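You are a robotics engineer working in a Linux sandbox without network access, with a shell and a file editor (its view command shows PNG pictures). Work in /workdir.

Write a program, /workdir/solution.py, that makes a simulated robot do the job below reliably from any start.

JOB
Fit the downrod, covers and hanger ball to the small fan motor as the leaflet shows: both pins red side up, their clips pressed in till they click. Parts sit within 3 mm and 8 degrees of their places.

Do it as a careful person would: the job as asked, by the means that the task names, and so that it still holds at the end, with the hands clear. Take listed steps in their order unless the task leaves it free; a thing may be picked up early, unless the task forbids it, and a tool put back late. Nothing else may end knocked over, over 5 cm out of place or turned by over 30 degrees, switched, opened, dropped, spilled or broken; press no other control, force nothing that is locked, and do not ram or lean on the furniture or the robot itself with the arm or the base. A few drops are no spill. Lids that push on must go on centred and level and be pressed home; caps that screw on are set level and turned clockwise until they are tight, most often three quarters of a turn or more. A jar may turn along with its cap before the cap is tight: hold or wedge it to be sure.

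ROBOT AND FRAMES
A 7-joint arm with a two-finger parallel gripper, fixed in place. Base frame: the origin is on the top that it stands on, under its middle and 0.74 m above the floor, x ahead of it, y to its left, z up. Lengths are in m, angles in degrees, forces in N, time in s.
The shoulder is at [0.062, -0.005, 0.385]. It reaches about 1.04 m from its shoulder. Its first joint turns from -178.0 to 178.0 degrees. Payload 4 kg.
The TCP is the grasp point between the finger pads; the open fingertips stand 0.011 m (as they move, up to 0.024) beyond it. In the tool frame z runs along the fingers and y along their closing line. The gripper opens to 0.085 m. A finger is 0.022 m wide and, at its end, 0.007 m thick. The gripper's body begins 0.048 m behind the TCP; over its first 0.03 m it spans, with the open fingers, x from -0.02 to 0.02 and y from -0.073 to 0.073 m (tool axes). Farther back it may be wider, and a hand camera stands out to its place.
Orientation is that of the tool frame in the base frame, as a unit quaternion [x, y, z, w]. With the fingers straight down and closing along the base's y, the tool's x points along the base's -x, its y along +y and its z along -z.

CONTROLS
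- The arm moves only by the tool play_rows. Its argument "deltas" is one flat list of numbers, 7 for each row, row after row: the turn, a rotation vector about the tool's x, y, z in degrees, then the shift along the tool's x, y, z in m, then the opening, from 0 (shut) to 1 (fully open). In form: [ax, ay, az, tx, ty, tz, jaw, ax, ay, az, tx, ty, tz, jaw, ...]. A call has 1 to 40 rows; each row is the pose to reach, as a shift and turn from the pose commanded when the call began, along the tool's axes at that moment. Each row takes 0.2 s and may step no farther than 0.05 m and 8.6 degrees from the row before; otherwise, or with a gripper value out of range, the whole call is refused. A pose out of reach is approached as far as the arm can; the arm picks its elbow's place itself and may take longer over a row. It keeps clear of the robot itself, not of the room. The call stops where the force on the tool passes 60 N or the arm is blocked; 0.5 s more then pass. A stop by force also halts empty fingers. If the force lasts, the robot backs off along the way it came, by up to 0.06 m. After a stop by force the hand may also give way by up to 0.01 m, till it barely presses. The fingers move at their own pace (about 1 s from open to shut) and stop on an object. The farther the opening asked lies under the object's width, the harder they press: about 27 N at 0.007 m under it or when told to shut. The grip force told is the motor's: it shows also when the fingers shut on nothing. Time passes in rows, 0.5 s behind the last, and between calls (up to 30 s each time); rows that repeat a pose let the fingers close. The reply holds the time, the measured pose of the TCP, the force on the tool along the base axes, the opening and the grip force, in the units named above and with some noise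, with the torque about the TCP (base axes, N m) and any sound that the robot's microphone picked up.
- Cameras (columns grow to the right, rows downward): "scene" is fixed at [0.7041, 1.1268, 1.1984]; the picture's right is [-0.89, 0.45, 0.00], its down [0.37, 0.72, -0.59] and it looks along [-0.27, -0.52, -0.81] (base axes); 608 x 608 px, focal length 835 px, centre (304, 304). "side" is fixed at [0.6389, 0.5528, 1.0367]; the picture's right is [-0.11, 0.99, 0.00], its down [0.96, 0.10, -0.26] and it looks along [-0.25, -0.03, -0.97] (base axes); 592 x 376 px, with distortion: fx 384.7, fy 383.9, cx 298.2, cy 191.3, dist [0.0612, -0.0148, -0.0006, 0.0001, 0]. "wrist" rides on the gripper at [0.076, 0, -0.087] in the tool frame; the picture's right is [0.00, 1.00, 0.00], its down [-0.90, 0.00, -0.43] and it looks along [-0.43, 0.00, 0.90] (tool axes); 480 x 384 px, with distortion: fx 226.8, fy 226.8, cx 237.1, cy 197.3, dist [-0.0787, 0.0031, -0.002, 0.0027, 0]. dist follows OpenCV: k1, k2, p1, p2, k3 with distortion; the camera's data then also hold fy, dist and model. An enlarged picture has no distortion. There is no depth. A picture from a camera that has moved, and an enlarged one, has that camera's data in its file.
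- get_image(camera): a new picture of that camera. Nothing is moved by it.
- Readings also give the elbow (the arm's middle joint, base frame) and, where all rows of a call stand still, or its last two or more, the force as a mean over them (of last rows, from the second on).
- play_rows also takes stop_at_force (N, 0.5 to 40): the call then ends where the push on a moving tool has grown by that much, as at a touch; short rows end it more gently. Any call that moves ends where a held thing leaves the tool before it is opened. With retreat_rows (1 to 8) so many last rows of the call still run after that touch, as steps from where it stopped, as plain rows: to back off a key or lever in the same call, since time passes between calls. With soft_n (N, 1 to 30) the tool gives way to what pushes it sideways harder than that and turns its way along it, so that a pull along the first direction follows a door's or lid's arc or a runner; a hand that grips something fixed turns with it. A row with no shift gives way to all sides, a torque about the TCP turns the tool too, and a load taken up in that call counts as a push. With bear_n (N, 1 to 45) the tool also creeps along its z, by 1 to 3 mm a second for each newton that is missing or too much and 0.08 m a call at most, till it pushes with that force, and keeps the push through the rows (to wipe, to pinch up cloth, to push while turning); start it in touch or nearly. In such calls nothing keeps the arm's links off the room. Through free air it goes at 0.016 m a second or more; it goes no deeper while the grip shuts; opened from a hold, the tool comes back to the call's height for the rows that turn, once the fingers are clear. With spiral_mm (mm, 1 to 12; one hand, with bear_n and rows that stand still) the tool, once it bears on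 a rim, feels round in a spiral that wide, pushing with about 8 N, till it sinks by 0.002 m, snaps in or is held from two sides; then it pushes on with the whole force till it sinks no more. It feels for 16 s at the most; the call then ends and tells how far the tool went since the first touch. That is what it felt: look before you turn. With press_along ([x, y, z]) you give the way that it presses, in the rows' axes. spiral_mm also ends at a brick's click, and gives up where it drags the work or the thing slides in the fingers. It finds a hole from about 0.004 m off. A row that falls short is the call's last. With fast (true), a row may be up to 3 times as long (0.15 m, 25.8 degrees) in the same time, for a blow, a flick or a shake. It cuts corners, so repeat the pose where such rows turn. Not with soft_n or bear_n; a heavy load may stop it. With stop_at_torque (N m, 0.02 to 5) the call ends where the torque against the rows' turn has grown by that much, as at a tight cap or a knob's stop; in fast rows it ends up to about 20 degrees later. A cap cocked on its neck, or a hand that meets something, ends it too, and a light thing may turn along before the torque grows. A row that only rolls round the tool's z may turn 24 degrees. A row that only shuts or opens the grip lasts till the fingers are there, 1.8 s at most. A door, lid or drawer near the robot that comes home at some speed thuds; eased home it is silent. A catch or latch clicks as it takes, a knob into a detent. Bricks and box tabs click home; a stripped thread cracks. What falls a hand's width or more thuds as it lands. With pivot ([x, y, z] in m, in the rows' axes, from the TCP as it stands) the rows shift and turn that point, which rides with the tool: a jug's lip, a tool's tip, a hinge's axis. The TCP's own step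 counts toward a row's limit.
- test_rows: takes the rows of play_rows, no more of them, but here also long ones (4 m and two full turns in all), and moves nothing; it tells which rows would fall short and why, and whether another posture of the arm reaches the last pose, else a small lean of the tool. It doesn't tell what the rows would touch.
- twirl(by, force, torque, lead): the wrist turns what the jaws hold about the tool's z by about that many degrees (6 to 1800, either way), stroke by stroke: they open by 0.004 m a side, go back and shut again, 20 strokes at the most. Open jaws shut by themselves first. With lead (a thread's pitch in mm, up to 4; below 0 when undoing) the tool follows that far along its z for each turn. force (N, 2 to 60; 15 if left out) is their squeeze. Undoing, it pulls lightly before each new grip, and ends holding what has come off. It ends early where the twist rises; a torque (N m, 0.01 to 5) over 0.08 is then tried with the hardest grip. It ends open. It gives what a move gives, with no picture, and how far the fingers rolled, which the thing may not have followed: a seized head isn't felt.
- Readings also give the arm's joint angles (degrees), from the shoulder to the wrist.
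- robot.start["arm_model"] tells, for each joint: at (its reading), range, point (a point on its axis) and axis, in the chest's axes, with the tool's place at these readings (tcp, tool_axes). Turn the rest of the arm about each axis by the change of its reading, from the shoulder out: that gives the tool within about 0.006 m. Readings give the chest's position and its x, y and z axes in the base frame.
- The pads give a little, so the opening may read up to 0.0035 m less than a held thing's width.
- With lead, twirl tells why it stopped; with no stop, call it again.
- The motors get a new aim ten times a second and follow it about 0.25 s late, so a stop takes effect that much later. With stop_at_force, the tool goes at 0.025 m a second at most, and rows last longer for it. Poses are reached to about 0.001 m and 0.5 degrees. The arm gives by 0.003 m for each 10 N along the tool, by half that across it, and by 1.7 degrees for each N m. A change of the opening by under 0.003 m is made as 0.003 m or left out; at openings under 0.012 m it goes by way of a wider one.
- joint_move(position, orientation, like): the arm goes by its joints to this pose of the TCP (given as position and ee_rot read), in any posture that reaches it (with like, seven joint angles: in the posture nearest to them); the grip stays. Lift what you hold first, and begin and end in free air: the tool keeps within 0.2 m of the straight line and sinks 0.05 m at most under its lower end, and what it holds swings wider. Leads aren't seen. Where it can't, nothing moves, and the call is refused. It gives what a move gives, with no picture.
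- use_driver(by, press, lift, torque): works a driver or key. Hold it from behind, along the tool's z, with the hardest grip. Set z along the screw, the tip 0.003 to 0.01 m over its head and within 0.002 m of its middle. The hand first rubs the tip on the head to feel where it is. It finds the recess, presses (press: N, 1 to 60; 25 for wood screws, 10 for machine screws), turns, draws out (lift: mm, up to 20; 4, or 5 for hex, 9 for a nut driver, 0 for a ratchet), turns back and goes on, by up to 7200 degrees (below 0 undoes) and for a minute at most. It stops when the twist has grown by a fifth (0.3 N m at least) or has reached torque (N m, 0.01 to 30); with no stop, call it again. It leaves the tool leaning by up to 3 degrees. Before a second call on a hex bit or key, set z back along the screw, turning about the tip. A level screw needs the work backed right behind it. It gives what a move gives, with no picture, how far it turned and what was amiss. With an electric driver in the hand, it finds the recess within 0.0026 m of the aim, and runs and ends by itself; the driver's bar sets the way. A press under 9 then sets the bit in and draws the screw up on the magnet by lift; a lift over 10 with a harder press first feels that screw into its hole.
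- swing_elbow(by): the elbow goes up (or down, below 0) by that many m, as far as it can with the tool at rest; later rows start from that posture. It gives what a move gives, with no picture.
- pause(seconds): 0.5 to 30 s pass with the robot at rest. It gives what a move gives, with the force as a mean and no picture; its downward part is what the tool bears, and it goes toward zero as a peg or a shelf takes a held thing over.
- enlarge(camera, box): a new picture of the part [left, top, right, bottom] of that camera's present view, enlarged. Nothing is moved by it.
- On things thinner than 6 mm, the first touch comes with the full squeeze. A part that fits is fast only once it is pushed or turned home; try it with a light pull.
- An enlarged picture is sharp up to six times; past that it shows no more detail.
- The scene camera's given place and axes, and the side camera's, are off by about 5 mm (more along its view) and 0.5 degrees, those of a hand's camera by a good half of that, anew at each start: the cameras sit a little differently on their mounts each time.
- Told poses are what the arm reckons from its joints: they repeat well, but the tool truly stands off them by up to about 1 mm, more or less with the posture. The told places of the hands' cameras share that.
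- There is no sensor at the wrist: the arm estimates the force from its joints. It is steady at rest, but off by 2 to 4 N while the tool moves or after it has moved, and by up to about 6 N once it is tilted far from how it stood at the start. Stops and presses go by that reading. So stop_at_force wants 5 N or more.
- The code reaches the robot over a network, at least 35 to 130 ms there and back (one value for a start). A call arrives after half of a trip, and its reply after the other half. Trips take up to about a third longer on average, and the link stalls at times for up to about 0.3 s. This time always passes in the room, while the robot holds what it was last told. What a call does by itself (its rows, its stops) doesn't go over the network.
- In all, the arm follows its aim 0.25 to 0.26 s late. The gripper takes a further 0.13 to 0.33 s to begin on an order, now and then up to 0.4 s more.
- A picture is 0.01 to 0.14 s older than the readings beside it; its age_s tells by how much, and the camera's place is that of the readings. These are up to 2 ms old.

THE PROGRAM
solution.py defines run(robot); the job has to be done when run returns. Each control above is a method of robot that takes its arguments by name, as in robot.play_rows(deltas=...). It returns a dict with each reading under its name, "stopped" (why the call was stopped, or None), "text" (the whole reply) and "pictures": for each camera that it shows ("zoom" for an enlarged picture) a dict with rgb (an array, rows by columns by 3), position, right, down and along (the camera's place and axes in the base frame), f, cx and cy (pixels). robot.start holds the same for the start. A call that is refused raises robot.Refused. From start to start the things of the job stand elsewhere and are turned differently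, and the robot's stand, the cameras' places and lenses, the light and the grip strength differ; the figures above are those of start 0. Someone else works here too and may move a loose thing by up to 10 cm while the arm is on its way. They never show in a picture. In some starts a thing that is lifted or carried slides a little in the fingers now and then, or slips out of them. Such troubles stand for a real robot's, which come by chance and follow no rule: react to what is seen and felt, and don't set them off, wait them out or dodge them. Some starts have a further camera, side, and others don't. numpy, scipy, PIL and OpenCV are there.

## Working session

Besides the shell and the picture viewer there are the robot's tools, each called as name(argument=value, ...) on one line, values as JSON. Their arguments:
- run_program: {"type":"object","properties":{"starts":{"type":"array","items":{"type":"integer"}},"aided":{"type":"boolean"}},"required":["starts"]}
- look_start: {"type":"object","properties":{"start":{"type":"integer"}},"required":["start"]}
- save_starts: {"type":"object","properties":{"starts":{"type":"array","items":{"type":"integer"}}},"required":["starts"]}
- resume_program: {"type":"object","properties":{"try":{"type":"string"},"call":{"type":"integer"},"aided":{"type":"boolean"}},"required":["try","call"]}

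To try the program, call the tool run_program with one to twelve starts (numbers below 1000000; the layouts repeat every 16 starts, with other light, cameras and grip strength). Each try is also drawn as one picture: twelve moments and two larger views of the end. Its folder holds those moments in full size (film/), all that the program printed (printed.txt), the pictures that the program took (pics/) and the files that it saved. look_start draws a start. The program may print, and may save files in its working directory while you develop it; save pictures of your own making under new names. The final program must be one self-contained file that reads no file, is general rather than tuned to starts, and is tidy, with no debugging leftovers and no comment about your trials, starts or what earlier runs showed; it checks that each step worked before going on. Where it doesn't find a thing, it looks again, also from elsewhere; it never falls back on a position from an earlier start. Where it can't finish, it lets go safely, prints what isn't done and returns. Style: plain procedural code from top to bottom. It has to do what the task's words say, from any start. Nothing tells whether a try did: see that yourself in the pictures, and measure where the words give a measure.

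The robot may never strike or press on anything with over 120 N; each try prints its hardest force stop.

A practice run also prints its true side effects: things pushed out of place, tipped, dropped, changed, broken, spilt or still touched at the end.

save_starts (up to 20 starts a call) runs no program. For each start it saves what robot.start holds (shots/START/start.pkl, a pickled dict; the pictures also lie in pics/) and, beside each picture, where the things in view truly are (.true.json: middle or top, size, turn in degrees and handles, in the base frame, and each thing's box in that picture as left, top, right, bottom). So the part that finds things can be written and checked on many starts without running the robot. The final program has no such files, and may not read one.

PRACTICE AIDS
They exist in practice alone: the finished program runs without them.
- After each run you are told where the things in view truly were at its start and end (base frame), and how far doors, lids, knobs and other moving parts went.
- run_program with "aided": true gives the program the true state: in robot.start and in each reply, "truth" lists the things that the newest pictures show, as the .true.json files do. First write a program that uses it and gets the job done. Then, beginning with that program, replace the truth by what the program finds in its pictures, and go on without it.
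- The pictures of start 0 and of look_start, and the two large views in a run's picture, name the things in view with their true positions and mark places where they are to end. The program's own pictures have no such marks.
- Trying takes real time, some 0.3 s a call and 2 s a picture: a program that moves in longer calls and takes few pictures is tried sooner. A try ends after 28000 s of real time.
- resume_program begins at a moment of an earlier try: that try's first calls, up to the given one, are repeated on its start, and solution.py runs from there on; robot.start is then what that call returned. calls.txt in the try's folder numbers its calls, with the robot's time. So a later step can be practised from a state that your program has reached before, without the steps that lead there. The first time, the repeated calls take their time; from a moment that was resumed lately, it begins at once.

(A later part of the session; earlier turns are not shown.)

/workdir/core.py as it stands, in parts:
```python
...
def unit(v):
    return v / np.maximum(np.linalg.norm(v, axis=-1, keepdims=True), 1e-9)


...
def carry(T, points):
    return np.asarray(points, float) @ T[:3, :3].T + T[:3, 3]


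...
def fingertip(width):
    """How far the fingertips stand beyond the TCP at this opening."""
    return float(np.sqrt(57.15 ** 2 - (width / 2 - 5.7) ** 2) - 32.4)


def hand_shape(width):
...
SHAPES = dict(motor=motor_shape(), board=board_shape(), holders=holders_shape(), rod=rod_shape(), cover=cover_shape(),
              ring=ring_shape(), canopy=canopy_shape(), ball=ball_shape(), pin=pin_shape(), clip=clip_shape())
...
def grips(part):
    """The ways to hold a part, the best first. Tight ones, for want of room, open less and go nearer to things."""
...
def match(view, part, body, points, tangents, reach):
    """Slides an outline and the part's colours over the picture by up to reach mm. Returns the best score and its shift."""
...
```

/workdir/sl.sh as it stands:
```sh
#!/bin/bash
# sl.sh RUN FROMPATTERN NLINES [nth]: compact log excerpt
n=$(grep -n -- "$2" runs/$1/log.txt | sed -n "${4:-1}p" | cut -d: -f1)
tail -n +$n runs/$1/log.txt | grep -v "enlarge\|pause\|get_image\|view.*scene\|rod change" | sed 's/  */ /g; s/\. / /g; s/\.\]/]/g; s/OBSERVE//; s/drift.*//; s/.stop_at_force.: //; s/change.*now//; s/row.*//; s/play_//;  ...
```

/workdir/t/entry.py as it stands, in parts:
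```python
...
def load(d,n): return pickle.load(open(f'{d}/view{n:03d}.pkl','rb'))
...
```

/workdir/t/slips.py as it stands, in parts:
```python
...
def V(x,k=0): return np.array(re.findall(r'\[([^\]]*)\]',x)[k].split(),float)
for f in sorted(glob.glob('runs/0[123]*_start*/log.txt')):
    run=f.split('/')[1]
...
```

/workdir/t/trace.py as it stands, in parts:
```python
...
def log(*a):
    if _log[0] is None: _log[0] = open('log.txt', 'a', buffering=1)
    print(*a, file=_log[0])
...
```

```bash
cd /workdir; sed -i 's#runs/0\[123\]\*_start#runs/0[1234]*_start#' t/slips.py; python3 -m t.slips 2>&1 | grep -v " pin " | tr -s ' ' | cut -c1-150
```

```text
017 130 upper clip lift play_ dt 0.0..3.0 [-203 -109 69] [-208 -108 124] -> [-198. -118. 16.] DONE upper clip [0. 0
019 169 cover lift play_ dt 1.8..4.1 [ 332 -104 112] [ 333 -104 143] -> [ 345. -121. 8.] DONE cover [-0.1 0.2 
025 181 canopy bring_in play_ dt 4.8..9.3 [-165 24 116] [-166 23 334] -> [-195. 38. 32.] DONE canopy [0.5 0.6 0
025 182 ball lift play_ dt 1.8..4.0 [274 55 77] [274 55 108] -> [277. 55. 10.] DONE ball [0.2 1.4 0.6
026 190 canopy bring_in play_ dt 5.2..9.4 [-145 42 116] [-144 42 310] -> [-184. 37. 30.] DONE canopy [0.5 0.8 0
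027 208 canopy bring_in play_ dt 5.7..9.0 [-147 47 116] [-147 47 194] -> [-205. 62. 10.] DONE canopy [0.5 0.4 0
027 208 canopy lift pause dt 4.0..5.1 [-146 46 116] [-147 46 116] -> [-196. 58. 9.] DONE canopy [0.5 0.4 0
027 210 canopy bring_in play_ dt 4.9..9.7 [-179 125 116] [-180 126 189] -> [-220. 88. 9.] DONE canopy [0.4 1. 0
029 214 ball lift pause dt 3.8..5.0 [275 55 108] [276 54 108] -> [277. 56. 9.] DONE ball [-0.3 0.3 
029 217 rod lift play_ dt 1.8..3.7 [175 64 171] [175 64 203] -> [176. 65. 9.] DONE rod [0. 0.5 0.3]
030 191 ring bring_in play_ dt 18.8..20.3 [ -3 -142 442] [ 30 -123 446] -> [ 79. -144. 9.] DONE ring [-0. 0.4 
030 222 rod lift play_ dt 1.9..3.8 [176 65 172] [176 65 200] -> [174. 66. 9.] DONE rod [-0.2 0.3 0
030 224 ring bring_in play_ dt 5.1..14.4 [-268 -102 78] [-268 -101 246] -> [-261. -103. 9.] REFUSED joint_move i
030 224 ring bring_in play_ dt 5.2..14.8 [-266 -103 79] [-266 -103 340] -> [-263. -103. 9.] REFUSED joint_move i
030 225 rod bring_in joint dt 8.1..9.7 [175 66 340] [110 28 344] -> [132. 37. 11.] DONE rod [-0.2 0.4 0
031 225 ball bring_in joint dt 10.0..12.2 [255 60 369] [210 30 385] -> [218. 30. 9.] DONE ball [-0.3 0.3 
033 237 cover lift play_ dt 1.8..4.3 [ 308 -112 112] [ 308 -111 143] -> [ 325. -113. 8.] DONE cover [-0.2 0.2 
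033 238 ring bring_in play_ dt 9.6..14.4 [-139 -116 78] [-134 -120 183] -> None TROUBLE not found: rin
033 242 canopy lift play_ dt 1.8..3.9 [-179 124 85] [-179 124 116] -> [-225. 80. 9.] DONE canopy [0.6 0.4 0
033 247 canopy bring_in play_ dt 4.8..12.0 [-312 -89 115] [-312 -89 216] -> [-335. -52. 8.] DONE canopy [0.5 0.6 0
036 256 ball bring_in joint dt 10.0..12.3 [223 66 369] [153 13 386] -> None TROUBLE not found: bal
036 258 ball bring_in play_ dt 4.9..7.7 [275 57 108] [275 58 201] -> [273. 58. 9.] DONE ball [0.3 1.1 0.1
036 259 cover bring_in play_ dt 8.0..12.5 [289 -97 142] [289 -97 298] -> [ 299. -108. 9.] REFUSED joint_move i
036 260 cover bring_in play_ dt 9.5..14.0 [ 245 -100 142] [244 -99 324] -> [ 306. -115. 8.] DONE cover [1. 0.8 0.
038 276 cover bring_in play_ dt 9.3..15.5 [ 246 -101 142] [131 -54 294] -> [146. -6. 72.] TROUBLE there is no wa
038 287 canopy bring_in play_ dt 5.1..10.2 [-336 -57 115] [-241 -47 219] -> [-318. -49. 8.] DONE canopy [0.7 0.4 0
039 289 canopy bring_in play_ dt 5.3..7.7 [-193 -7 116] [-193 -7 247] -> [-194. -14. 9.] DONE canopy [0.8 1. 1
039 291 cover bring_in play_ dt 8.0..10.1 [289 -97 142] [289 -96 253] -> [292. -76. 8.] DONE cover [-0. 2.5 
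039 291 ball bring_in play_ dt 5.0..7.5 [275 55 109] [273 55 230] -> [275. 57. 9.] DONE ball [0.4 2. 1.9
039 297 cover bring_in play_ dt 4.9..6.8 [ 333 -103 143] [ 333 -103 237] -> None TROUBLE not found: cov
040 289 cover bring_in play_ dt 7.1..17.2 [ 355 -102 142] [ 346 -100 370] -> None TROUBLE not found: cov
040 293 ball bring_in play_ dt 5.3..8.3 [274 56 108] [262 60 241] -> [246. 59. 32.] DONE ball [-0.5 0.5 
040 296 cover bring_in play_ dt 5.1..7.9 [ 157 -121 142] [ 157 -122 318] -> [ 181. -124. 8.] DONE cover [0.2 0.9 0.
```

```bash
cd /workdir; cat t/lowroll2.py | head -30; python3 -m t.lowroll2 040 | cut -c1-260
```

```text
# changes of the lower pin's true tilt after its clip is done
import pickle,sys,glob,re,numpy as np
for b in sys.argv[1:]:
  for d in sorted(glob.glob(f'runs/{b}_start*')):
    phase={}; cur=''; on=False
    for l in open(d+'/log.txt'):
        if l.startswith('DONE lower clip'): on=True
        if l.startswith('>>'): cur=l[3:].strip()[:22]
        m=re.match(r'\s+view (\d+) wrist',l)
        if m and on: phase[int(m[1])]=cur
    last=None; out=[]; cov=''
    for n in sorted(phase):
        try: dd=pickle.load(open(f'{d}/view{n:03d}.pkl','rb'))
        except: continue
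        tr=dd['truth'] or []
        for t in tr:
            if t['name']=='cross pin' and abs(t['centre'][2]-.107)<.003:
                if last is None or abs(t['tilt']-last)>=2: out.append('[%s]%d'%(phase[n] if last is not None else '',t['tilt'])); last=t['tilt']
        if phase[n]=='let_go cover' and not cov:
            c=[t['centre'] for t in tr if 'cover' in t['name']]; p=[t['centre'] for t in tr if t['name']=='cross pin' and abs(t['centre'][2]-.107)<.003]
            if c and p: cov=str(np.round(1000*(np.array(c[0])-p[0])[:2]@dd['things']['board'][0][:2,:2],1))
    if cov: print(d[5:].replace('_start',' '),'cover off',cov,*out)
040 253 cover off [-0.7  0.7] []0
040 260 cover off [0. 0.] []1 [slide_home cover]5 [push_through upper pin]3 [press_down upper clip ]1
040 261 cover off [ 0.7 -0.7] []1
040 267 cover off [0. 0.] []1
040 277 cover off [0. 0.] []1
040 279 cover off [0. 0.] []0 [let_go cover]2 [slide_home ball]4 [push_through upper pin]6 [push_through upper pin]8 [press_down upper clip ]4 [inspect_clip upper cli]9
040 284 cover off [0. 0.] []0 [push_through upper pin]2 [push_through upper pin]5 [push_through upper pin]7 [press_down upper clip ]3 [inspect_clip upper cli]1
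040 293 cover off [ 0.7 -0.7] []0
040 294 cover off [0. 0.] []0 [push_through upper pin]2 [let_go upper pin]0
040 295 cover off [-1. -0.] []0 [slide_home ball]3 [let_go ball]12 [push_through upper pin]14 [push_through upper pin]16 [let_go upper pin]19 [press_down upper clip ]24 [press_down upper clip ]30
040 296 cover off [0.7 0.7] []1
```

```bash
cd /workdir; python3 - <<'E'
import pickle,glob
f=sorted(glob.glob('/workdir/runs/040_start295/view*.pkl'))[-1]
v=pickle.load(open(f,'rb'))
for t in v['truth']:
    if 'pin' in t['name'] or 'clip' in t['name'] or 'rod' in t['name']: print(t)
E
./sl.sh 040_start295 ">> bring_in ball" 60 | cut -c1-140
```

```text
{'name': 'short downrod', 'centre': [0.282, 0.44, 0.167], 'size': [0.021, 0.021, 0.152], 'yaw': 91.0, 'tilt': 0, 'foot_top_z': [0.091, 0.243]}
{'name': 'cross pin', 'centre': [0.282, 0.44, 0.107], 'size': [0.054, 0.012, 0.014], 'yaw': 90.0, 'tilt': 30, 'foot_top_z': [0.097, 0.116]}
{'name': 'cross pin', 'centre': [0.282, 0.439, 0.227], 'size': [0.054, 0.012, 0.014], 'yaw': 92.0, 'tilt': 1, 'foot_top_z': [0.219, 0.234]}
{'name': 'spring clip', 'centre': [0.28, 0.419, 0.237], 'size': [0.001, 0.014, 0.041], 'yaw': 91.0, 'tilt': 1, 'foot_top_z': [0.217, 0.258]}
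{'name': 'spring clip', 'centre': [0.274, 0.42, 0.114], 'size': [0.001, 0.014, 0.041], 'yaw': 92.0, 'tilt': 31, 'foot_top_z': [0.093, 0.136]}
{'name': 'downrod leaflet', 'centre': [0.006, 0.464, 0.133], 'size': [0.42, 0.193, 0.265], 'yaw': 85.0, 'tilt': 0, 'foot_top_z': [0.0, 0.265]}
>> bring_in ball
LOW ball [320, 320, 320, 320] cpu 1
 #451  t 726.4 [-41.8 21.4 320.1] [-28.6 -11.7 -179.7] F [1.9 0 0.3] w 30.8 
 v198 ok ['rod'] [] 0.94 [[0.95, 0.9], [0.93, 0.57]]  v200 ok ['ball', 'rod'] [] 0.87 [[0.83, 1.0], [0.91, 1.0]]  ball  [-40.4 19.4 266.5] [
 #457  {8} t 732.9 [-1 1.2 320.1] [-28.6 -12.6 179.9] F [-0.6 0.5 0.9] w 30.8 
 v202 ok ['ball', 'rod'] [] 0.91 [[0.89, 1.0], [0.92, 1.0]]  ball  [0.8 -0.9 266.8] [1.7 -0.1 -0.4] misfit [71.8 0.9 0.5]
 #461  {8} t 736.2 [-1.8 1.1 308.8] [-28.6 -12.7 179.8] F [0.9 -0.2 2.3] w 30.8 
 v204 ok ['ball', 'rod'] [] 0.91 [[0.89, 1.0], [0.94, 1.0]]  ball  [0.5 -0.7 255.5] [1.7 -0.1 -0.4] misfit [60.5 0.7 0.4]
 #465  {8} t 739.2 [-1.9 0.2 303.5] [-28.7 -12.1 179.9] F [1.4 0.3 4] w 30.8 
 v206 ok ['ball', 'rod'] [] 0.92 [[0.89, 1.0], [0.95, 1.0]]  ball  [-1.5 0 248.8] [1.6 0.3 -0.1] misfit [53.8 2.4 0.3]
 #469  {8} t 742.3 [-0.3 -0.1 301.3] [-29.1 -12.5 -179.6] F [0.3 1.1 1.8] w 30.8 
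>> slide_home ball
 #470  {7.0} t 744.2 [0.6 -0.5 297.5] [-29.1 -12.3 -179.6] F [0.9 0.4 2.7] w 30.8 STOP 
 v208 ok ['ball', 'rod'] [] 0.91 [[0.89, 1.0], [0.94, 1.0]]  ball  [0.4 0.1 242.3] [1.2 -0.1 0.3] misfit [47.2 1.1 0.5]
 #474  {15} t 747.4 [0.2 -0.3 300.6] [-29.1 -12.4 -179.7] F [2.2 -0.1 0.9] w 30.8 
 v210 ok ['ball', 'rod'] [] 0.92 [[0.9, 1.0], [0.95, 1.0]]  ball  [0.4 -0 245.4] [1.2 -0 0.4] misfit [50.2 1.1 0.5]
 #478  {12} t 750.2 [0.7 -0.6 300] [-28.5 -12.3 179.9] F [1.2 0.4 0.9] w 30.8 
 #479  t 751.2 [1.8 -1.1 300.3] [-28.5 -12.3 179.9] F [0.5 0.4 1.7] w 30.8 
 #480  {7.5} t 753.1 [2.2 -1.1 297.5] [-28.5 -12.3 179.9] F [1 -0.1 1.6] w 30.8 STOP 
 v212 ok ['ball', 'rod'] [] 0.91 [[0.88, 1.0], [0.93, 1.0]]  ball  [2.2 -1.8 243] [1.8 0.2 0] misfit [47.8 2.3 0.3]
 #484  {15} t 756.2 [1.9 -0.7 300.7] [-28.5 -12.3 179.9] F [1.8 0.6 0.1] w 30.8 
 #485  t 757.3 [-0.1 -1.1 300] [-28.5 -12.3 179.9] F [2 -0.1 0.4] w 30.8 
 #486  {8.0} t 759.2 [0.2 -0.7 297.6] [-28.5 -12.6 179.9] F [0.7 -0.5 2.4] w 30.8 STOP 
 v214 ok ['ball', 'rod'] [] 0.92 [[0.9, 1.0], [0.94, 1.0]]  ball  [0.2 -1.3 242.8] [1.8 0.1 -0] misfit [47.5 0.4 0.2]
 #490  {15} t 762.4 [-0.5 -0.5 300.8] [-28.5 -12.6 179.9] F [1.4 0.1 0.9] w 30.8 
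 #491  t 763.5 [1.4 0 300.2] [-28.6 -12.5 179.9] F [1.2 0.3 0.5] w 30.8 
 #492  {8.5} t 765.3 [1.7 -0.2 297.4] [-28.6 -12.5 179.9] F [1.2 0.6 3.8] w 30.8 STOP 
 v216 ok ['ball', 'rod'] [] 0.92 [[0.88, 1.0], [0.94, 1.0]]  ball  [1.4 -0.7 242.8] [1.8 0.2 0.1] misfit [47.5 0.9 0.3]
 #496  {15} t 768.7 [1.1 -0.1 300.8] [-28.5 -12.6 179.9] F [0.9 0.3 1.6] w 30.8 
 #497  t 769.7 [0.2 -2.1 300.4] [-28.6 -12.5 179.9] F [1.1 1.6 2.4] w 30.8 
 #498  {9.0} t 771.8 [0.9 -2.1 297.2] [-28.6 -12.5 179.9] F [0.2 1.1 3.8] w 30.8 STOP 
 v218 ok ['ball', 'rod'] [] 0.91 [[0.88, 1.0], [0.93, 1.0]]  ball  [0.2 -2 242.8] [1.8 0.2 0.1] misfit [47.4 1.3 0.3]
 #502  {15} t 774.8 [1.2 -2 301] [-28.5 -12.6 179.9] F [0.4 0.1 -0.1] w 30.8 
 #503  t 776.1 [2.6 -1.2 300.3] [-28.6 -12.5 179.9] F [0.1 0.6 1.2] w 30.8 
 #504  {9.5} t 778.2 [2.9 -0.9 297.4] [-28.6 -12.5 179.9] F [-0.6 0.4 2.4] w 30.8 STOP 
 v220 ok ['ball', 'rod'] [] 0.93 [[0.91, 1.0], [0.94, 1.0]]  ball  [2.5 -1.4 243.1] [1.8 0.3 0.1] misfit [47.8 2.2 0.4]
```

```bash
cd /workdir; ./sl.sh 040_start295 ">> bring_in ball" 100 | tail -40 | cut -c1-140 | head -30; python3 - <<'E'
import re,glob
for d in sorted(glob.glob('/workdir/runs/03[6-9]_start*')+glob.glob('/workdir/runs/04*_start*')):
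    L=open(d+'/log.txt').read().split('\n'); out=[]
    for part in ('rod','cover','ring','canopy','ball'):
        i=[k for k,l in enumerate(L) if l.startswith('>> slide_home '+part)]
        if not i: continue
        j=[k for k,l in enumerate(L) if k>i[-1] and l.startswith('>>')][0]
        n=sum('{\'stop_at_force\': 15}' in l for l in L[i[-1]:j])
        if n: out.append('%s:%d'%(part,n))
    if out: print(d[-12:].replace('_start',' '),*out,end=' | ')
E
```

```text
 #492  {8.5} t 765.3 [1.7 -0.2 297.4] [-28.6 -12.5 179.9] F [1.2 0.6 3.8] w 30.8 STOP 
 v216 ok ['ball', 'rod'] [] 0.92 [[0.88, 1.0], [0.94, 1.0]]  ball  [1.4 -0.7 242.8] [1.8 0.2 0.1] misfit [47.5 0.9 0.3]
 #496  {15} t 768.7 [1.1 -0.1 300.8] [-28.5 -12.6 179.9] F [0.9 0.3 1.6] w 30.8 
 #497  t 769.7 [0.2 -2.1 300.4] [-28.6 -12.5 179.9] F [1.1 1.6 2.4] w 30.8 
 #498  {9.0} t 771.8 [0.9 -2.1 297.2] [-28.6 -12.5 179.9] F [0.2 1.1 3.8] w 30.8 STOP 
 v218 ok ['ball', 'rod'] [] 0.91 [[0.88, 1.0], [0.93, 1.0]]  ball  [0.2 -2 242.8] [1.8 0.2 0.1] misfit [47.4 1.3 0.3]
 #502  {15} t 774.8 [1.2 -2 301] [-28.5 -12.6 179.9] F [0.4 0.1 -0.1] w 30.8 
 #503  t 776.1 [2.6 -1.2 300.3] [-28.6 -12.5 179.9] F [0.1 0.6 1.2] w 30.8 
 #504  {9.5} t 778.2 [2.9 -0.9 297.4] [-28.6 -12.5 179.9] F [-0.6 0.4 2.4] w 30.8 STOP 
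 v220 ok ['ball', 'rod'] [] 0.93 [[0.91, 1.0], [0.94, 1.0]]  ball  [2.5 -1.4 243.1] [1.8 0.3 0.1] misfit [47.8 2.2 0.4]
 #508  {15} t 781.3 [2.5 -0.8 300.4] [-28.6 -12.5 179.9] F [-0.2 -0 -0.1] w 30.8 
 #509  t 782.8 [-0.9 -0.8 300.7] [-28.5 -12.6 179.9] F [1.2 -0.6 1] w 30.8 
 #510  {10.0} t 790.4 [-1 -0.6 249.1] [-28.6 -12.5 179.9] F [1 -0.8 2.5] w 30.8 
 v222 ok ['ball', 'rod'] [] 0.93 [[0.92, 1.0], [0.95, 1.0]]  ball  [-0.7 -1.1 195.3] [1.9 0.4 0.2] misfit [0 1.7 0.6]
>> let_go ball
 #514  t 794.1 [-0.9 -0.6 249.2] [-28.6 -12.5 179.9] F [1.2 -0.9 2.8] w 50.4 
 #515  t 796.6 [-1.1 -0.9 298.7] [-28.5 -12.6 179.9] F [1.7 0.5 -0.7] w 50.4 
 v224 ok ['ball', 'rod'] [] 0.96 [[0.94, 1.0], [0.98, 1.0]]  ball  [-1.1 0 194.9] [1.8 0.3 0.3] misfit [-0.4 2.5 0.5]
DONE ball [-0.4 2.5 0.5] [-1.1 0 194.9] [1.8 0.3 0.3]
==== checkpoint ball call 518
PLAN upper pin cpu 5 None
PLAN upper pin cpu 17 ('[5.5 -6.4 27.7] [90 -15 180]', 'w 11 cost 34', 'place [74.6 -155 16.5] [-109.7 -6.6 -0]')
>> pick upper pin
 #519  t 821.4 [-1.1 -0.8 298.3] [-28.6 -12.5 179.9] F [1.8 0.5 -0.8] w 22.4 
 #520  t 823.4 [-0.8 -0.9 340.4] [-28.5 -12.6 179.9] F [0.5 -1.2 1.4] w 22.4 
 #521 joint t 826.8 [198.2 -95.5 339.7] [-30.2 -14.6 173.7] F [0.4 0.6 1.3] w 22.4 [66 51 -1 42 10 74 -10]
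 #522  t 829.6 [198.6 -96.1 90.3] [-30 -14.6 173.2] F [0.4 1.1 2.9] w 22.4 
 v226 ok ['upper pin'] [] 0.81 [[0.78, 1.0], [0.83, 1.0]]  upper pin  [201.8 -101.2 17.5] [-121.6 -6.7 -0.7] 
 #526  {8} t 834.2 [196.8 -97.1 60.6] [-30.1 -14.6 173.2] F [1.5 0.7 1.8] w 22.4 
 v228 ok ['upper pin'] [] 0.84 [[0.81, 1.0], [0.86, 1.0]]  upper pin  [201.7 -101.1 17.3] [-121.7 -6.3 -2.2] 
036 252 rod:2 | 036 253 ring:1 | 036 254 rod:1 | 036 258 rod:1 | 036 259 rod:1 ball:1 | 036 261 ball:1 | 037 265 rod:4 | 037 267 rod:5 | 037 268 rod:1 ball:2 | 037 272 ball:1 | 037 273 rod:1 ball:1 | 037 274 rod:1 | 038 277 ball:2 | 038 278 rod:3 ball:1 | 038 280 rod:1 ball:2 | 038 283 rod:1 | 038 284 ball:1 | 038 286 rod:3 | 038 287 rod:2 | 039 288 rod:2 | 039 290 ball:1 | 039 292 rod:3 | 039 293 rod:1 ball:1 | 039 296 rod:1 | 040 253 rod:1 | 040 261 ball:3 | 040 277 rod:1 | 040 284 rod:3 ball:1 | 040 295 ball:6 | 040 296 rod:1 | 
```

```bash
cd /workdir; cat > t/rt.py <<'E'
# true lower pin tilt, rod and ball per wrist view, in the kit frame
import pickle,sys,re,numpy as np
d='runs/'+sys.argv[1]; a,b=int(sys.argv[2]),int(sys.argv[3]); phase={}; cur=''
for l in open(d+'/log.txt'):
    if l.startswith('>>'): cur=l[3:].strip()[:22]
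    m=re.match(r'\s+view (\d+) wrist',l)
    if m: phase[int(m[1])]=cur
for n in sorted(phase):
    if a<=n<=b:
        dd=pickle.load(open(f'{d}/view{n:03d}.pkl','rb')); K=np.linalg.inv(dd['things']['board'][0]); o=[]
        for t in dd['truth']:
            p=K[:3,:3]@(1000*np.array(t['centre']))+K[:3,3]
            if np.hypot(*p[:2])<30 and any(k in t['name'] for k in ('pin','short','ball','cover','clip','canopy')): o.append('%s(%.0f,%.0f,%.0f)y%d t%d'%(t['name'].split()[-1][-3:],*p,t['yaw'],t['tilt']))
        R=K@dd['things']['rod'][0]; top=R[:3,:3]@[0,0,152]+R[:3,3]
        print(n,phase[n][:14],*o,'| est top %.1f %.1f'%tuple(top[:2]))
E
python3 -m t.rt 040_start295 194 260 | sed 's/\(ver\|opy\)([^)]*)y[-0-9]* t[0-9]*//g' | cut -c1-190
```

```text
194 pick ball rod(1,0,167)y90 t0 pin(1,1,107)y90 t0   lip(-20,4,118)y91 t0 | est top 0.5 -1.2
196 lift ball rod(1,0,167)y90 t0 pin(1,1,107)y90 t0   lip(-20,4,118)y91 t0 | est top 0.5 -1.2
198 bring_in ball rod(1,0,167)y90 t0 pin(1,1,107)y90 t0   lip(-20,4,118)y91 t0 | est top 0.5 -1.2
200 bring_in ball rod(1,0,167)y90 t0 pin(1,1,107)y90 t0   lip(-20,4,118)y91 t0 | est top -0.1 -0.9
202 bring_in ball rod(1,0,167)y90 t0 pin(1,1,107)y90 t0   all(2,1,292)y92 t1 lip(-20,4,118)y91 t0 | est top 0.0 -1.9
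204 bring_in ball rod(1,0,167)y90 t0 pin(1,1,107)y90 t0   all(1,1,281)y92 t1 lip(-20,4,118)y91 t0 | est top -0.0 -0.8
206 bring_in ball rod(1,0,167)y90 t0 pin(1,1,107)y90 t0   all(1,0,275)y92 t0 lip(-20,4,118)y91 t0 | est top -0.1 -0.8
208 slide_home bal rod(1,0,167)y90 t0 pin(1,1,107)y90 t1   all(3,0,269)y91 t0 lip(-20,4,117)y92 t1 | est top 0.8 -0.8
210 slide_home bal rod(1,0,167)y90 t0 pin(1,1,107)y90 t1   all(3,0,272)y91 t0 lip(-20,4,117)y92 t1 | est top 1.0 -0.9
212 slide_home bal rod(-0,1,167)y90 t0 pin(1,1,107)y90 t0   all(5,-1,269)y92 t0 lip(-20,4,118)y91 t0 | est top 1.1 -1.0
214 slide_home bal rod(-0,1,167)y91 t0 pin(1,1,107)y90 t0   all(3,-1,269)y92 t0 lip(-20,4,117)y91 t0 | est top 0.1 -1.0
216 slide_home bal rod(1,0,167)y91 t0 pin(1,1,107)y90 t0   all(4,-1,269)y92 t0 lip(-20,4,118)y91 t0 | est top 0.5 -0.9
218 slide_home bal rod(-0,1,167)y90 t0 pin(1,1,107)y90 t0   all(3,-2,269)y92 t0 lip(-20,4,118)y91 t0 | est top 0.7 -1.2
220 slide_home bal rod(1,0,167)y90 t0 pin(1,1,107)y90 t0   all(5,-1,269)y92 t0 lip(-20,4,118)y91 t0 | est top 0.0 -0.7
222 slide_home bal rod(1,0,167)y90 t1 pin(1,1,107)y90 t3   all(2,-1,221)y92 t0 lip(-19,4,118)y92 t4 | est top 0.4 -1.0
224 let_go ball rod(1,1,167)y90 t0 pin(1,1,107)y90 t12   all(1,0,220)y92 t0 lip(-19,6,117)y92 t12 | est top 1.0 -2.0
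226 pick upper pin rod(1,1,167)y90 t0 pin(1,1,107)y90 t12   all(1,0,220)y92 t0 lip(-19,6,117)y92 t12 | est top 1.2 -1.4
228 pick upper pin rod(1,1,167)y90 t0 pin(1,1,107)y90 t12   all(1,0,220)y92 t0 lip(-19,6,117)y92 t12 | est top 1.2 -1.4
230 lift upper pin rod(1,1,167)y90 t0 pin(1,1,107)y90 t12   all(1,0,220)y92 t0 lip(-19,6,117)y92 t12 | est top 1.2 -1.4
232 lay_down upper rod(1,1,167)y90 t0 pin(1,1,107)y90 t12   all(1,0,220)y92 t0 lip(-19,6,117)y92 t12 | est top 1.2 -1.4
234 let_go upper p rod(1,1,167)y90 t0 pin(1,1,107)y90 t12   all(1,0,220)y92 t0 lip(-19,6,117)y92 t12 | est top 1.2 -1.4
236 pick upper pin rod(1,1,167)y90 t0 pin(1,1,107)y90 t12   all(1,0,220)y92 t0 lip(-19,6,117)y92 t12 | est top 1.2 -1.4
238 pick upper pin rod(1,1,167)y90 t0 pin(1,1,107)y90 t12   all(1,0,220)y92 t0 lip(-19,6,117)y92 t12 | est top 1.2 -1.4
240 lift upper pin rod(1,1,167)y90 t0 pin(1,1,107)y90 t12   all(1,0,220)y92 t0 lip(-19,6,117)y92 t12 | est top 1.2 -1.4
242 bring_in upper rod(1,1,167)y90 t0 pin(1,1,107)y90 t12   all(1,0,220)y92 t0 lip(-19,6,117)y92 t12 | est top 1.2 -1.4
246 show_pin upper rod(1,1,167)y90 t0 pin(1,1,107)y90 t12   all(1,0,220)y92 t0 lip(-19,6,117)y92 t12 | est top 1.3 -2.0
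248 show_pin upper rod(1,1,167)y90 t0 pin(1,1,107)y90 t12   all(1,0,220)y92 t0 lip(-19,6,117)y92 t12 | est top 1.7 -2.2
250 show_pin upper rod(1,1,167)y90 t0 pin(1,1,107)y90 t12   all(1,0,220)y92 t0 lip(-19,6,117)y92 t12 | est top 1.7 -2.2
252 show_pin upper rod(1,1,167)y90 t0 pin(1,1,107)y90 t12   all(1,0,220)y92 t0 lip(-19,6,117)y92 t12 | est top 1.6 -1.3
254 show_pin upper rod(1,1,167)y90 t0 pin(1,1,107)y90 t12   all(1,0,220)y92 t0 lip(-19,6,117)y92 t12 | est top 1.5 -0.7
256 push_through u rod(1,1,167)y90 t0 pin(1,1,107)y90 t14   all(-0,0,220)y92 t0 pin(28,1,227)y92 t1 lip(-19,7,116)y92 t14 | est top 1.3 -0.1
258 push_through u rod(1,1,167)y90 t0 pin(1,1,107)y90 t14   all(-0,0,220)y92 t0 pin(28,1,227)y92 t1 lip(-19,7,116)y92 t14 | est top 0.3 -0.2
260 push_through u rod(1,1,167)y91 t0 pin(1,1,107)y91 t16   all(1,1,220)y92 t0 pin(7,0,227)y92 t1 lip(-19,7,116)y92 t17 | est top 0.1 0.2
```

```bash
cd /workdir; grep -n "PLAN upper pin\|TROUBLE the fing\|RECOGNISE upper pin" runs/040_start277/log.txt | sed 's/  */ /g' | cut -c1-170 | head -40 | awk 'NR<=12 || NR>=28'; echo; grep -n "PLAN ball\|TROUBLE the fing\|RECOGNISE ball" runs/040_start293/log.txt | sed 's/  */ /g' | cut -c1-170 | awk 'NR<=10 || NR>=26'; ./sl.sh 040_start293 ">> pick ball" 14 3
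```

```text
77:RECOGNISE upper pin True False [ 183.4 -200.1 16.5] [-33. -6.6 -90. ] cpu 6
966:PLAN upper pin cpu 0 None
967:PLAN upper pin cpu 87 ('[-39.8 -21.8 -0. ] [140. 0. 90.]', 'w 6 cost 417', 'place [ 80. -140. 20.] [-162.3 90. -57.3]')
1050:PLAN upper pin cpu 0 None
1051:PLAN upper pin cpu 2 ('[-34.9 0. 20.7] [ 0. -55. 180.]', 'w 6 cost 58', 'place [ 93. -130.9 16.5] [35. -6.6 0. ]')
1075:TROUBLE the fingers did not close on the upper pin
1108:RECOGNISE upper pin True True [ 80.1 -140.7 20. ] [-162.3 90. 122.7] cpu 4
1109:PLAN upper pin cpu 0 None
1110:PLAN upper pin cpu 2 ('[-34.9 0. 20.7] [ 0. -55. 180.]', 'w 6 cost 58', 'place [ 93. -130.9 16.5] [35. -6.6 0. ]')
1132:TROUBLE the fingers did not close on the upper pin
1165:RECOGNISE upper pin True True [ 80. -139.6 20. ] [-162.3 90. -45.3] cpu 3
1166:PLAN upper pin cpu 0 None
1373:TROUBLE the fingers did not close on the upper pin
1406:RECOGNISE upper pin True True [ 81.6 -136.3 20. ] [-162.3 90. 134.7] cpu 3
1407:PLAN upper pin cpu 0 None
1408:PLAN upper pin cpu 2 ('[-34.9 0. 20.7] [ 0. -55. 180.]', 'w 6 cost 58', 'place [ 93. -130.9 16.5] [35. -6.6 0. ]')
1430:TROUBLE the fingers did not close on the upper pin
1463:RECOGNISE upper pin True True [ 82. -135.6 20. ] [-162.3 90. 134.7] cpu 4
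1464:PLAN upper pin cpu 0 None
1465:PLAN upper pin cpu 5 ('[-34.9 0. 20.7] [ 0. -55. 180.]', 'w 6 cost 58', 'place [ 93. -130.9 16.5] [35. -6.6 0. ]')
1487:TROUBLE the fingers did not close on the upper pin
1520:RECOGNISE upper pin True True [ 82. -135.7 20. ] [-162.3 90. 134.7] cpu 3
1521:PLAN upper pin cpu 0 None
1522:PLAN upper pin cpu 10 ('[-26.1 0. 24. ] [ 0. -35. 180.]', 'w 6 cost 58', 'place [ 67. -149.1 16.5] [-145. -6.6 -0. ]')
1541:PLAN upper pin cpu 0 None

62:RECOGNISE ball True False [276.3 54.4 9. ] [-33. -0. -0.] cpu 2
839:PLAN ball cpu 5 ('[-0. -0. 53.8] [150. 0. 180.]', 'w 32 cost 0', 'direct short 0 roll 0')
891:RECOGNISE ball True True [247.6 57.5 35.9] [ -9. 77. 180.] cpu 17
892:PLAN ball cpu 2 None
893:PLAN ball cpu 12 ('[16.5 4.4 25. ] [-165. 65. 0.]', 'w 32 cost 150', 'place [ 100.9 -126.3 34.9] [-96.3 -71. 131.2]')
917:TROUBLE the fingers did not close on the ball
934:RECOGNISE ball True True [247.9 58.2 35.9] [ -9. 77. 180.] cpu 20
935:PLAN ball cpu 2 None
936:PLAN ball cpu 13 ('[16.5 4.4 25. ] [-165. 65. 0.]', 'w 32 cost 150', 'place [ 101.3 -127. 34.9] [-98.4 -71.1 131.4]')
959:TROUBLE the fingers did not close on the ball
1127:TROUBLE the fingers did not close on the ball
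1144:RECOGNISE ball True True [248.1 54.8 35.9] [-21. 77. 180.] cpu 12
1145:PLAN ball cpu 3 None
1146:PLAN ball cpu 10 ('[-16.5 -4.4 25. ] [15. 65. -0.]', 'w 32 cost 150', 'place [ 102.8 -129.8 34.9] [ 74.4 71.2 -131.3]')
1169:TROUBLE the fingers did not close on the ball
1186:RECOGNISE ball True True [250.1 56.5 35.9] [-21. 77. 180.] cpu 7
1187:PLAN ball cpu 3 None
1188:PLAN ball cpu 12 ('[16.5 4.4 25. ] [-165. 65. 0.]', 'w 32 cost 150', 'place [ 99.7 -124.5 34.8] [-91.1 -71.1 130.8]')
1211:TROUBLE the fingers did not close on the ball
1228:RECOGNISE ball True True [248.3 53.6 35.9] [-33. 77. 180.] cpu 3
1229:PLAN ball cpu 2 None
1230:PLAN ball cpu 10 ('[16.5 4.4 25. ] [-165. 65. 0.]', 'w 32 cost 150', 'place [ 101.2 -127. 36.3] [-95.5 -67.5 129.1]')
1273:PLAN ball cpu 0 None
1274:PLAN ball cpu 5 ('[20.7 2.7 31.3] [-173.9 64.8 -2.4]', 'w 32 cost 150', 'place [ 101.4 -127.4 36. ] [-108.2 -72.2 140.1]')
1299:RECOGNISE ball True True [ 101.2 -127.3 35. ] [-107.7 -72.3 139.9] cpu 3
1300:PLAN ball cpu 3 ('[12.2 3.3 51.6] [ 15. 45. 180.]', 'w 32 cost 130', 'direct short 0 roll 0')
1345:PLAN ball cpu 0 ('[-12.9 -2.6 58. ] [-168.2 22.4 -179.7]', 'w 32 cost 130', 'direct short 0 roll 0')
>> pick ball
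 #446 joint t 760.2 [218.8 63.3 130.1] [-9 12.6 179.1] F [0.8 -0.1 0.4] w 50.4 [30 73 -1 30 3 89 6]
 #447  t 761.2 [218.7 64.1 88.4] [-8.9 12.7 179.4] F [-0.3 1.1 1.4] w 50.4 
 v191 ok ['ball'] [] 0.77 [[0.74, 0.43], [0.8, 0.35]]  ball  [245.7 58.7 33.3] [-136.3 -70.7 129.5] 
 #451  {8} t 765.7 [217.7 63.3 60.2] [-8.2 12.9 -179.8] F [-0.1 0.8 1.3] w 50.4 
 v193 ok ['ball'] [] 0.73 [[0.73, 0.32], [0.73, 0.16]]  ball  [245.5 58.9 33.5] [-135.9 -70.8 129.3] 
 #455  {8} t 770.4 [216.9 63.1 45.2] [-8.2 12.9 -179.8] F [0.5 1.3 0.2] w 50.4 
 #456  t 771.8 [216.9 63 45.5] [-8.2 12.8 -179.9] F [0.2 1.3 0.9] w 43.9 
 #457  t 773.2 [216.9 63 45.5] [-8.2 12.8 -179.9] F [0.3 1.3 1.2] w 43.9 
 #458  t 774.4 [216.9 63 45.4] [-8.2 12.8 -179.9] F [0.4 1.3 0.4] w 49.9 
```

```bash
cd /workdir; sed -n '/def ball_shape/,/^def /p;/def cover_shape/,/^def /p' src/b_shapes*.py; python3 - <<'E'
import re,glob,collections
# success of each kind of grip in all logs from 026 on
st=collections.defaultdict(lambda:[0,0,[]])
for d in sorted(glob.glob('/workdir/runs/0[234]*_start*')):
    if int(d.split('/')[-1][:3])<26: continue
    try: L=open(d+'/log.txt').read().split('\n')
    except: continue
    key=None
    for l in L:
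        m=re.match(r"PLAN (.*?) cpu \d+ \('\[([^\]]*)\] \[([^\]]*)\]', 'w (\d+) cost (\d+)",l)
        if m:
            part=m[1].split()[-1]; w=int(m[4]); c=int(m[5]); e=[float(x) for x in m[3].split()]
            key=(part,w,'tight' if c>=250 else 'make' if c>=130 else 'corner' if (part,w)==('pin',6) else '')
            if key[2]=='corner':
                import numpy as np; from scipy.spatial.transform import Rotation as R
                z=R.from_euler('ZYX',e,degrees=True).as_matrix()[:,2]; key+=(int(round(np.degrees(np.arcsin(abs(z[0]))))),)
        if key and l.startswith('>> lift'): st[key][0]+=1; key=None
        if key and 'did not close' in l: st[key][1]+=1; st[key][2].append(d[-3:]); key=None
for k in sorted(st): print(k,st[k][:2],sorted(set(st[k][2])))
E
```

```text
def cover_shape():
    return turned_shape([(41, 0), (43.2, 0), (41.2, 8), (40.2, 18), (39.2, 35), (37.2, 52), (32.7, 62), (18, 62), (18, 79.5),
                         (13.55, 88), (11.6, 88), (11.6, 62), (14, 58), (30, 58), (35, 35)],
                        rims=(1, 6, 9, 10), flanks=(1, 2, 3, 4, 5, 7, 8))


def ring_shape():
def ball_shape():
    return turned_shape([(11.2, 0), (16.7, 0), (21, 8), (23.1, 18.8), (16, 18.8), (16, 50.2), (15, 51.2), (6.9, 51.2),
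                         (6.9, 48), (11.2, 48)], rims=(3, 6, 7), flanks=(1, 2, 4), pitch=1.2,
                        marks=[both_sides(rectangle(8.1, 14.3, -1.6, 1.6, 51.4, 0.5)), cross_hole(16, 3.3, BALL_HOLE)])


def pin_shape():
('ball', 32, '') [135, 0] []
('ball', 32, 'make') [2, 8] ['293']
('canopy', 4, '') [103, 0] []
('clip', 1, '') [253, 4] ['218', '230']
('cover', 36, '') [104, 0] []
('pin', 6, 'corner', 0) [1, 0] []
('pin', 6, 'corner', 35) [12, 2] ['261']
('pin', 6, 'corner', 45) [2, 0] []
('pin', 6, 'corner', 55) [8, 10] ['213', '277']
('pin', 6, 'make') [0, 1] ['213']
('pin', 6, 'tight') [4, 0] []
('pin', 11, '') [97, 0] []
('pin', 11, 'tight') [4, 0] []
('pin', 12, '') [146, 0] []
('pin', 12, 'make') [5, 0] []
('pin', 12, 'tight') [7, 0] []
('pin', 14, '') [1, 0] []
('pin', 16, '') [1, 0] []
('ring', 58, '') [98, 0] []
('rod', 21, '') [144, 0] []
```

```bash
cd /workdir; cat > t/selfgrip.py <<'E'
import collections, numpy as np
from core import *
for part in ('rod','ball','cover','ring','canopy','pin'):
    st=collections.defaultdict(list)
    for w in grips(part):
        if w['tight']: continue
        d=[SHAPES[part]['distance'](carry(w['T'],hand_shape(x)['skin'])).min() for x in (w['width']+2,w['opening'])]
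        z=w['T'][:3,2]; ax=0 if part=='pin' else 2
        st[(round(w['width']),w['makeshift'],int(round(np.degrees(np.arccos(-z[ax])))),np.sign(round(w['T'][ax,0],2)))].append(min(d))
    print(part,[(k[:3],int(k[3]),round(min(v),1),round(max(v),1)) for k,v in sorted(st.items()) if min(v)<-0.3])
E
python3 -m t.selfgrip | sed 's/np.float64//g; s/[(), ]\+/ /g' | cut -c1-900; sed -n '/^def fingertip/,/^def [a-eg-z]/p;/^def hand_shape/,/^def /p' src/b_shapes*.py | head -50
```

```text
rod []
ball [ 32 True 115 -1 -2.3 -2.3 32 True 115 1 -2.3 -2.3 ]
cover [ 4 True 139 -1 -0.6 -0.6 36 True 115 -1 -2.0 -2.0 36 True 115 1 -2.0 -2.0 ]
ring []
canopy [ 4 False 16 0 -1.0 -1.0 4 False 22 1 -1.4 -1.4 ]
pin [ 6 True 110 -1 -2.4 1.2 6 True 110 1 -2.4 1.2 14 True 113 -1 -0.8 0.5 14 True 113 1 -0.8 0.5 14 True 121 -1 -1.4 0.6 14 True 121 1 -1.4 0.6 14 True 130 -1 -2.2 -0.4 14 True 130 1 -2.2 -0.4 16 True 121 -1 -0.6 0.8 16 True 121 1 -0.6 0.8 16 True 130 -1 -1.6 -0.2 16 True 130 1 -1.6 -0.2 ]
def fingertip(width):
    """How far the fingertips stand beyond the TCP at this opening."""
    return float(np.sqrt(57.15 ** 2 - (width / 2 - 5.7) ** 2) - 32.4)


def hand_shape(width):
def hand_shape(width):
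    width = round(2 * width) / 2
    if ("hand", width) not in rig:
        half, tip = width / 2, fingertip(width)
        blocks = [(-20, 20, -42, 42, -85, -48), (-39, 39, -39, 39, -190, -82), (-60, -37, -15, 15, -120, -79),
                  (62, 98, -14, 14, -116, -80), (39, 62, -8, 8, -128, -100), (39, 77, -46, 46, -180, -135)]
        for s in (-1, 1):
            blocks += [(-11, 11, s * half, s * (half + 6.6), tip - 37.5, tip),
                       (-7, 7, s * (half + 6), s * (half + 13.3), tip - 44, tip - 5.5),
                       (-13, 13, s * (half + 2), s * (half + 31), tip - 56, tip - 43)]
            for k in (0.2, 0.5, 0.8):
                inner, outer, z = np.array([half + 4, half + 33, tip - 54]) * (1 - k) + k * np.array([7, 57 + 0.4 * half, -66])
                blocks += [(-19.5, 19.5, s * inner, s * (inner + 20), z - 9, z + 5),
                           (-11, 11, s * inner, s * outer, z - 9, z + 5)]
        shape = block_shape(blocks, pitch=9.0)
        tips = [stroke([(-x, half + y, tip - z), (x, half + y, tip - z)], 2) for x, y, z in ((11, 6.6, 0), (7, 13.3, 5.5))]
        rig["hand", width] = dict(shape, skin=np.vstack([shape["skin"], both_sides(np.vstack(tips))[:, :3]]))
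    return rig["hand", width]


def fingers_shape(width):
```

```bash
cd /workdir; python3 - <<'E'
import pickle,re,numpy as np
from core import *
np.set_printoptions(precision=1,suppress=True)
for run in ('040_start277','040_start261','036_start261'):
    L=open(f'runs/{run}/log.txt').read().split('\n'); lastv=None; k=0
    for i,l in enumerate(L):
        m=re.match(r'\s+view (\d+) wrist',l)
        if m: lastv=int(m[1])
        if l.startswith('PLAN') and 'None' not in l: plan=l
        if ('did not close' in l or l.startswith('>> lift')) and "'w 6 cost 5" in plan:
            k+=1
            if 3<k<10: continue
            dd=pickle.load(open(f'runs/{run}/view{lastv:03d}.pkl','rb')); Ki=np.linalg.inv(dd['things']['board'][0])
            c=[x for x in L[:i] if re.match(r' #\d+ play',x)][-3 if 'close' in l else -2]
            p,e=[np.array(s.split(),float) for s in re.findall(r'\[([^\]]*)\]',c)[:2]]
            R=Rotation.from_euler('ZYX',e,degrees=True).as_matrix()
            corners=[p+R@[s*11,0,fingertip(6)] for s in (1,-1)]
            est=[x for x in L[:i] if 'pin change' in x][-1]; q,f=[np.array(s.split(),float) for s in re.findall(r'\[([^\]]*)\]',est)[2:4]]
            mid=q+Rotation.from_euler('ZYX',f,degrees=True).as_matrix()@[-16,0,0]
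            t=min([t for t in dd['truth'] if 'pin' in t['name']],key=lambda t:np.linalg.norm(carry(Ki,1000*np.array(t['centre']))-mid))
            tc=carry(Ki,1000*np.array(t['centre'])); d=unit(R[:,2]*[1,1,0]); 
            print(run[-3:],'MISS' if 'close' in l else 'ok  ','hand',e,'est mid',mid,'tilt %.1f'%(90-f[1]),'true',tc,t['tilt'],'corner past true axis',[round(float((c-tc)@d),1) for c in corners],'z',[round(c[2]) for c in corners])
E
```

```text
277 MISS hand [-103.2   37.4 -179.4] est mid [  78.1 -140.9   36.6] tilt 2.7 true [  77.6 -139.6   35.9] 90 corner past true axis [-17.2, 0.3] z [28, 41]
277 MISS hand [-102.9   37.  -180. ] est mid [  78.5 -140.5   36.2] tilt 2.3 true [  77.6 -139.6   35.9] 90 corner past true axis [-17.0, 0.5] z [28, 42]
277 MISS hand [-112.1   38.6 -179.1] est mid [  78.  -140.    36.4] tilt 3.4 true [  77.6 -138.2   35.9] 90 corner past true axis [-17.5, -0.3] z [29, 42]
277 ok   hand [-123.8   59.2 -179.5] est mid [  81.1 -134.3   35.5] tilt 4.0 true [  80.4 -133.9   35.9] 90 corner past true axis [-9.3, 2.0] z [23, 42]
261 MISS hand [ -34.4  -24.2 -178.6] est mid [ 166.1 -195.2   11.5] tilt 78.9 true [ 165.8 -193.    10.9] 90 corner past true axis [14.7, -5.3] z [20, 11]
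261 ok   hand [ -32.3  -24.5 -177.7] est mid [ 166.4 -196.8   10.9] tilt 79.6 true [ 166.5 -195.1    9.9] 90 corner past true axis [14.1, -5.9] z [19, 10]
261 MISS hand [ -34.5  -23.3 -178.1] est mid [ 166.1 -194.9   11.5] tilt 78.7 true [ 165.9 -192.7   10.9] 90 corner past true axis [16.2, -4.0] z [20, 11]
261 ok   hand [ -33.   -23.9 -178.2] est mid [ 166.3 -195.4   11.1] tilt 78.9 true [ 165.9 -194.1   10.9] 90 corner past true axis [15.2, -4.8] z [18, 9]
```

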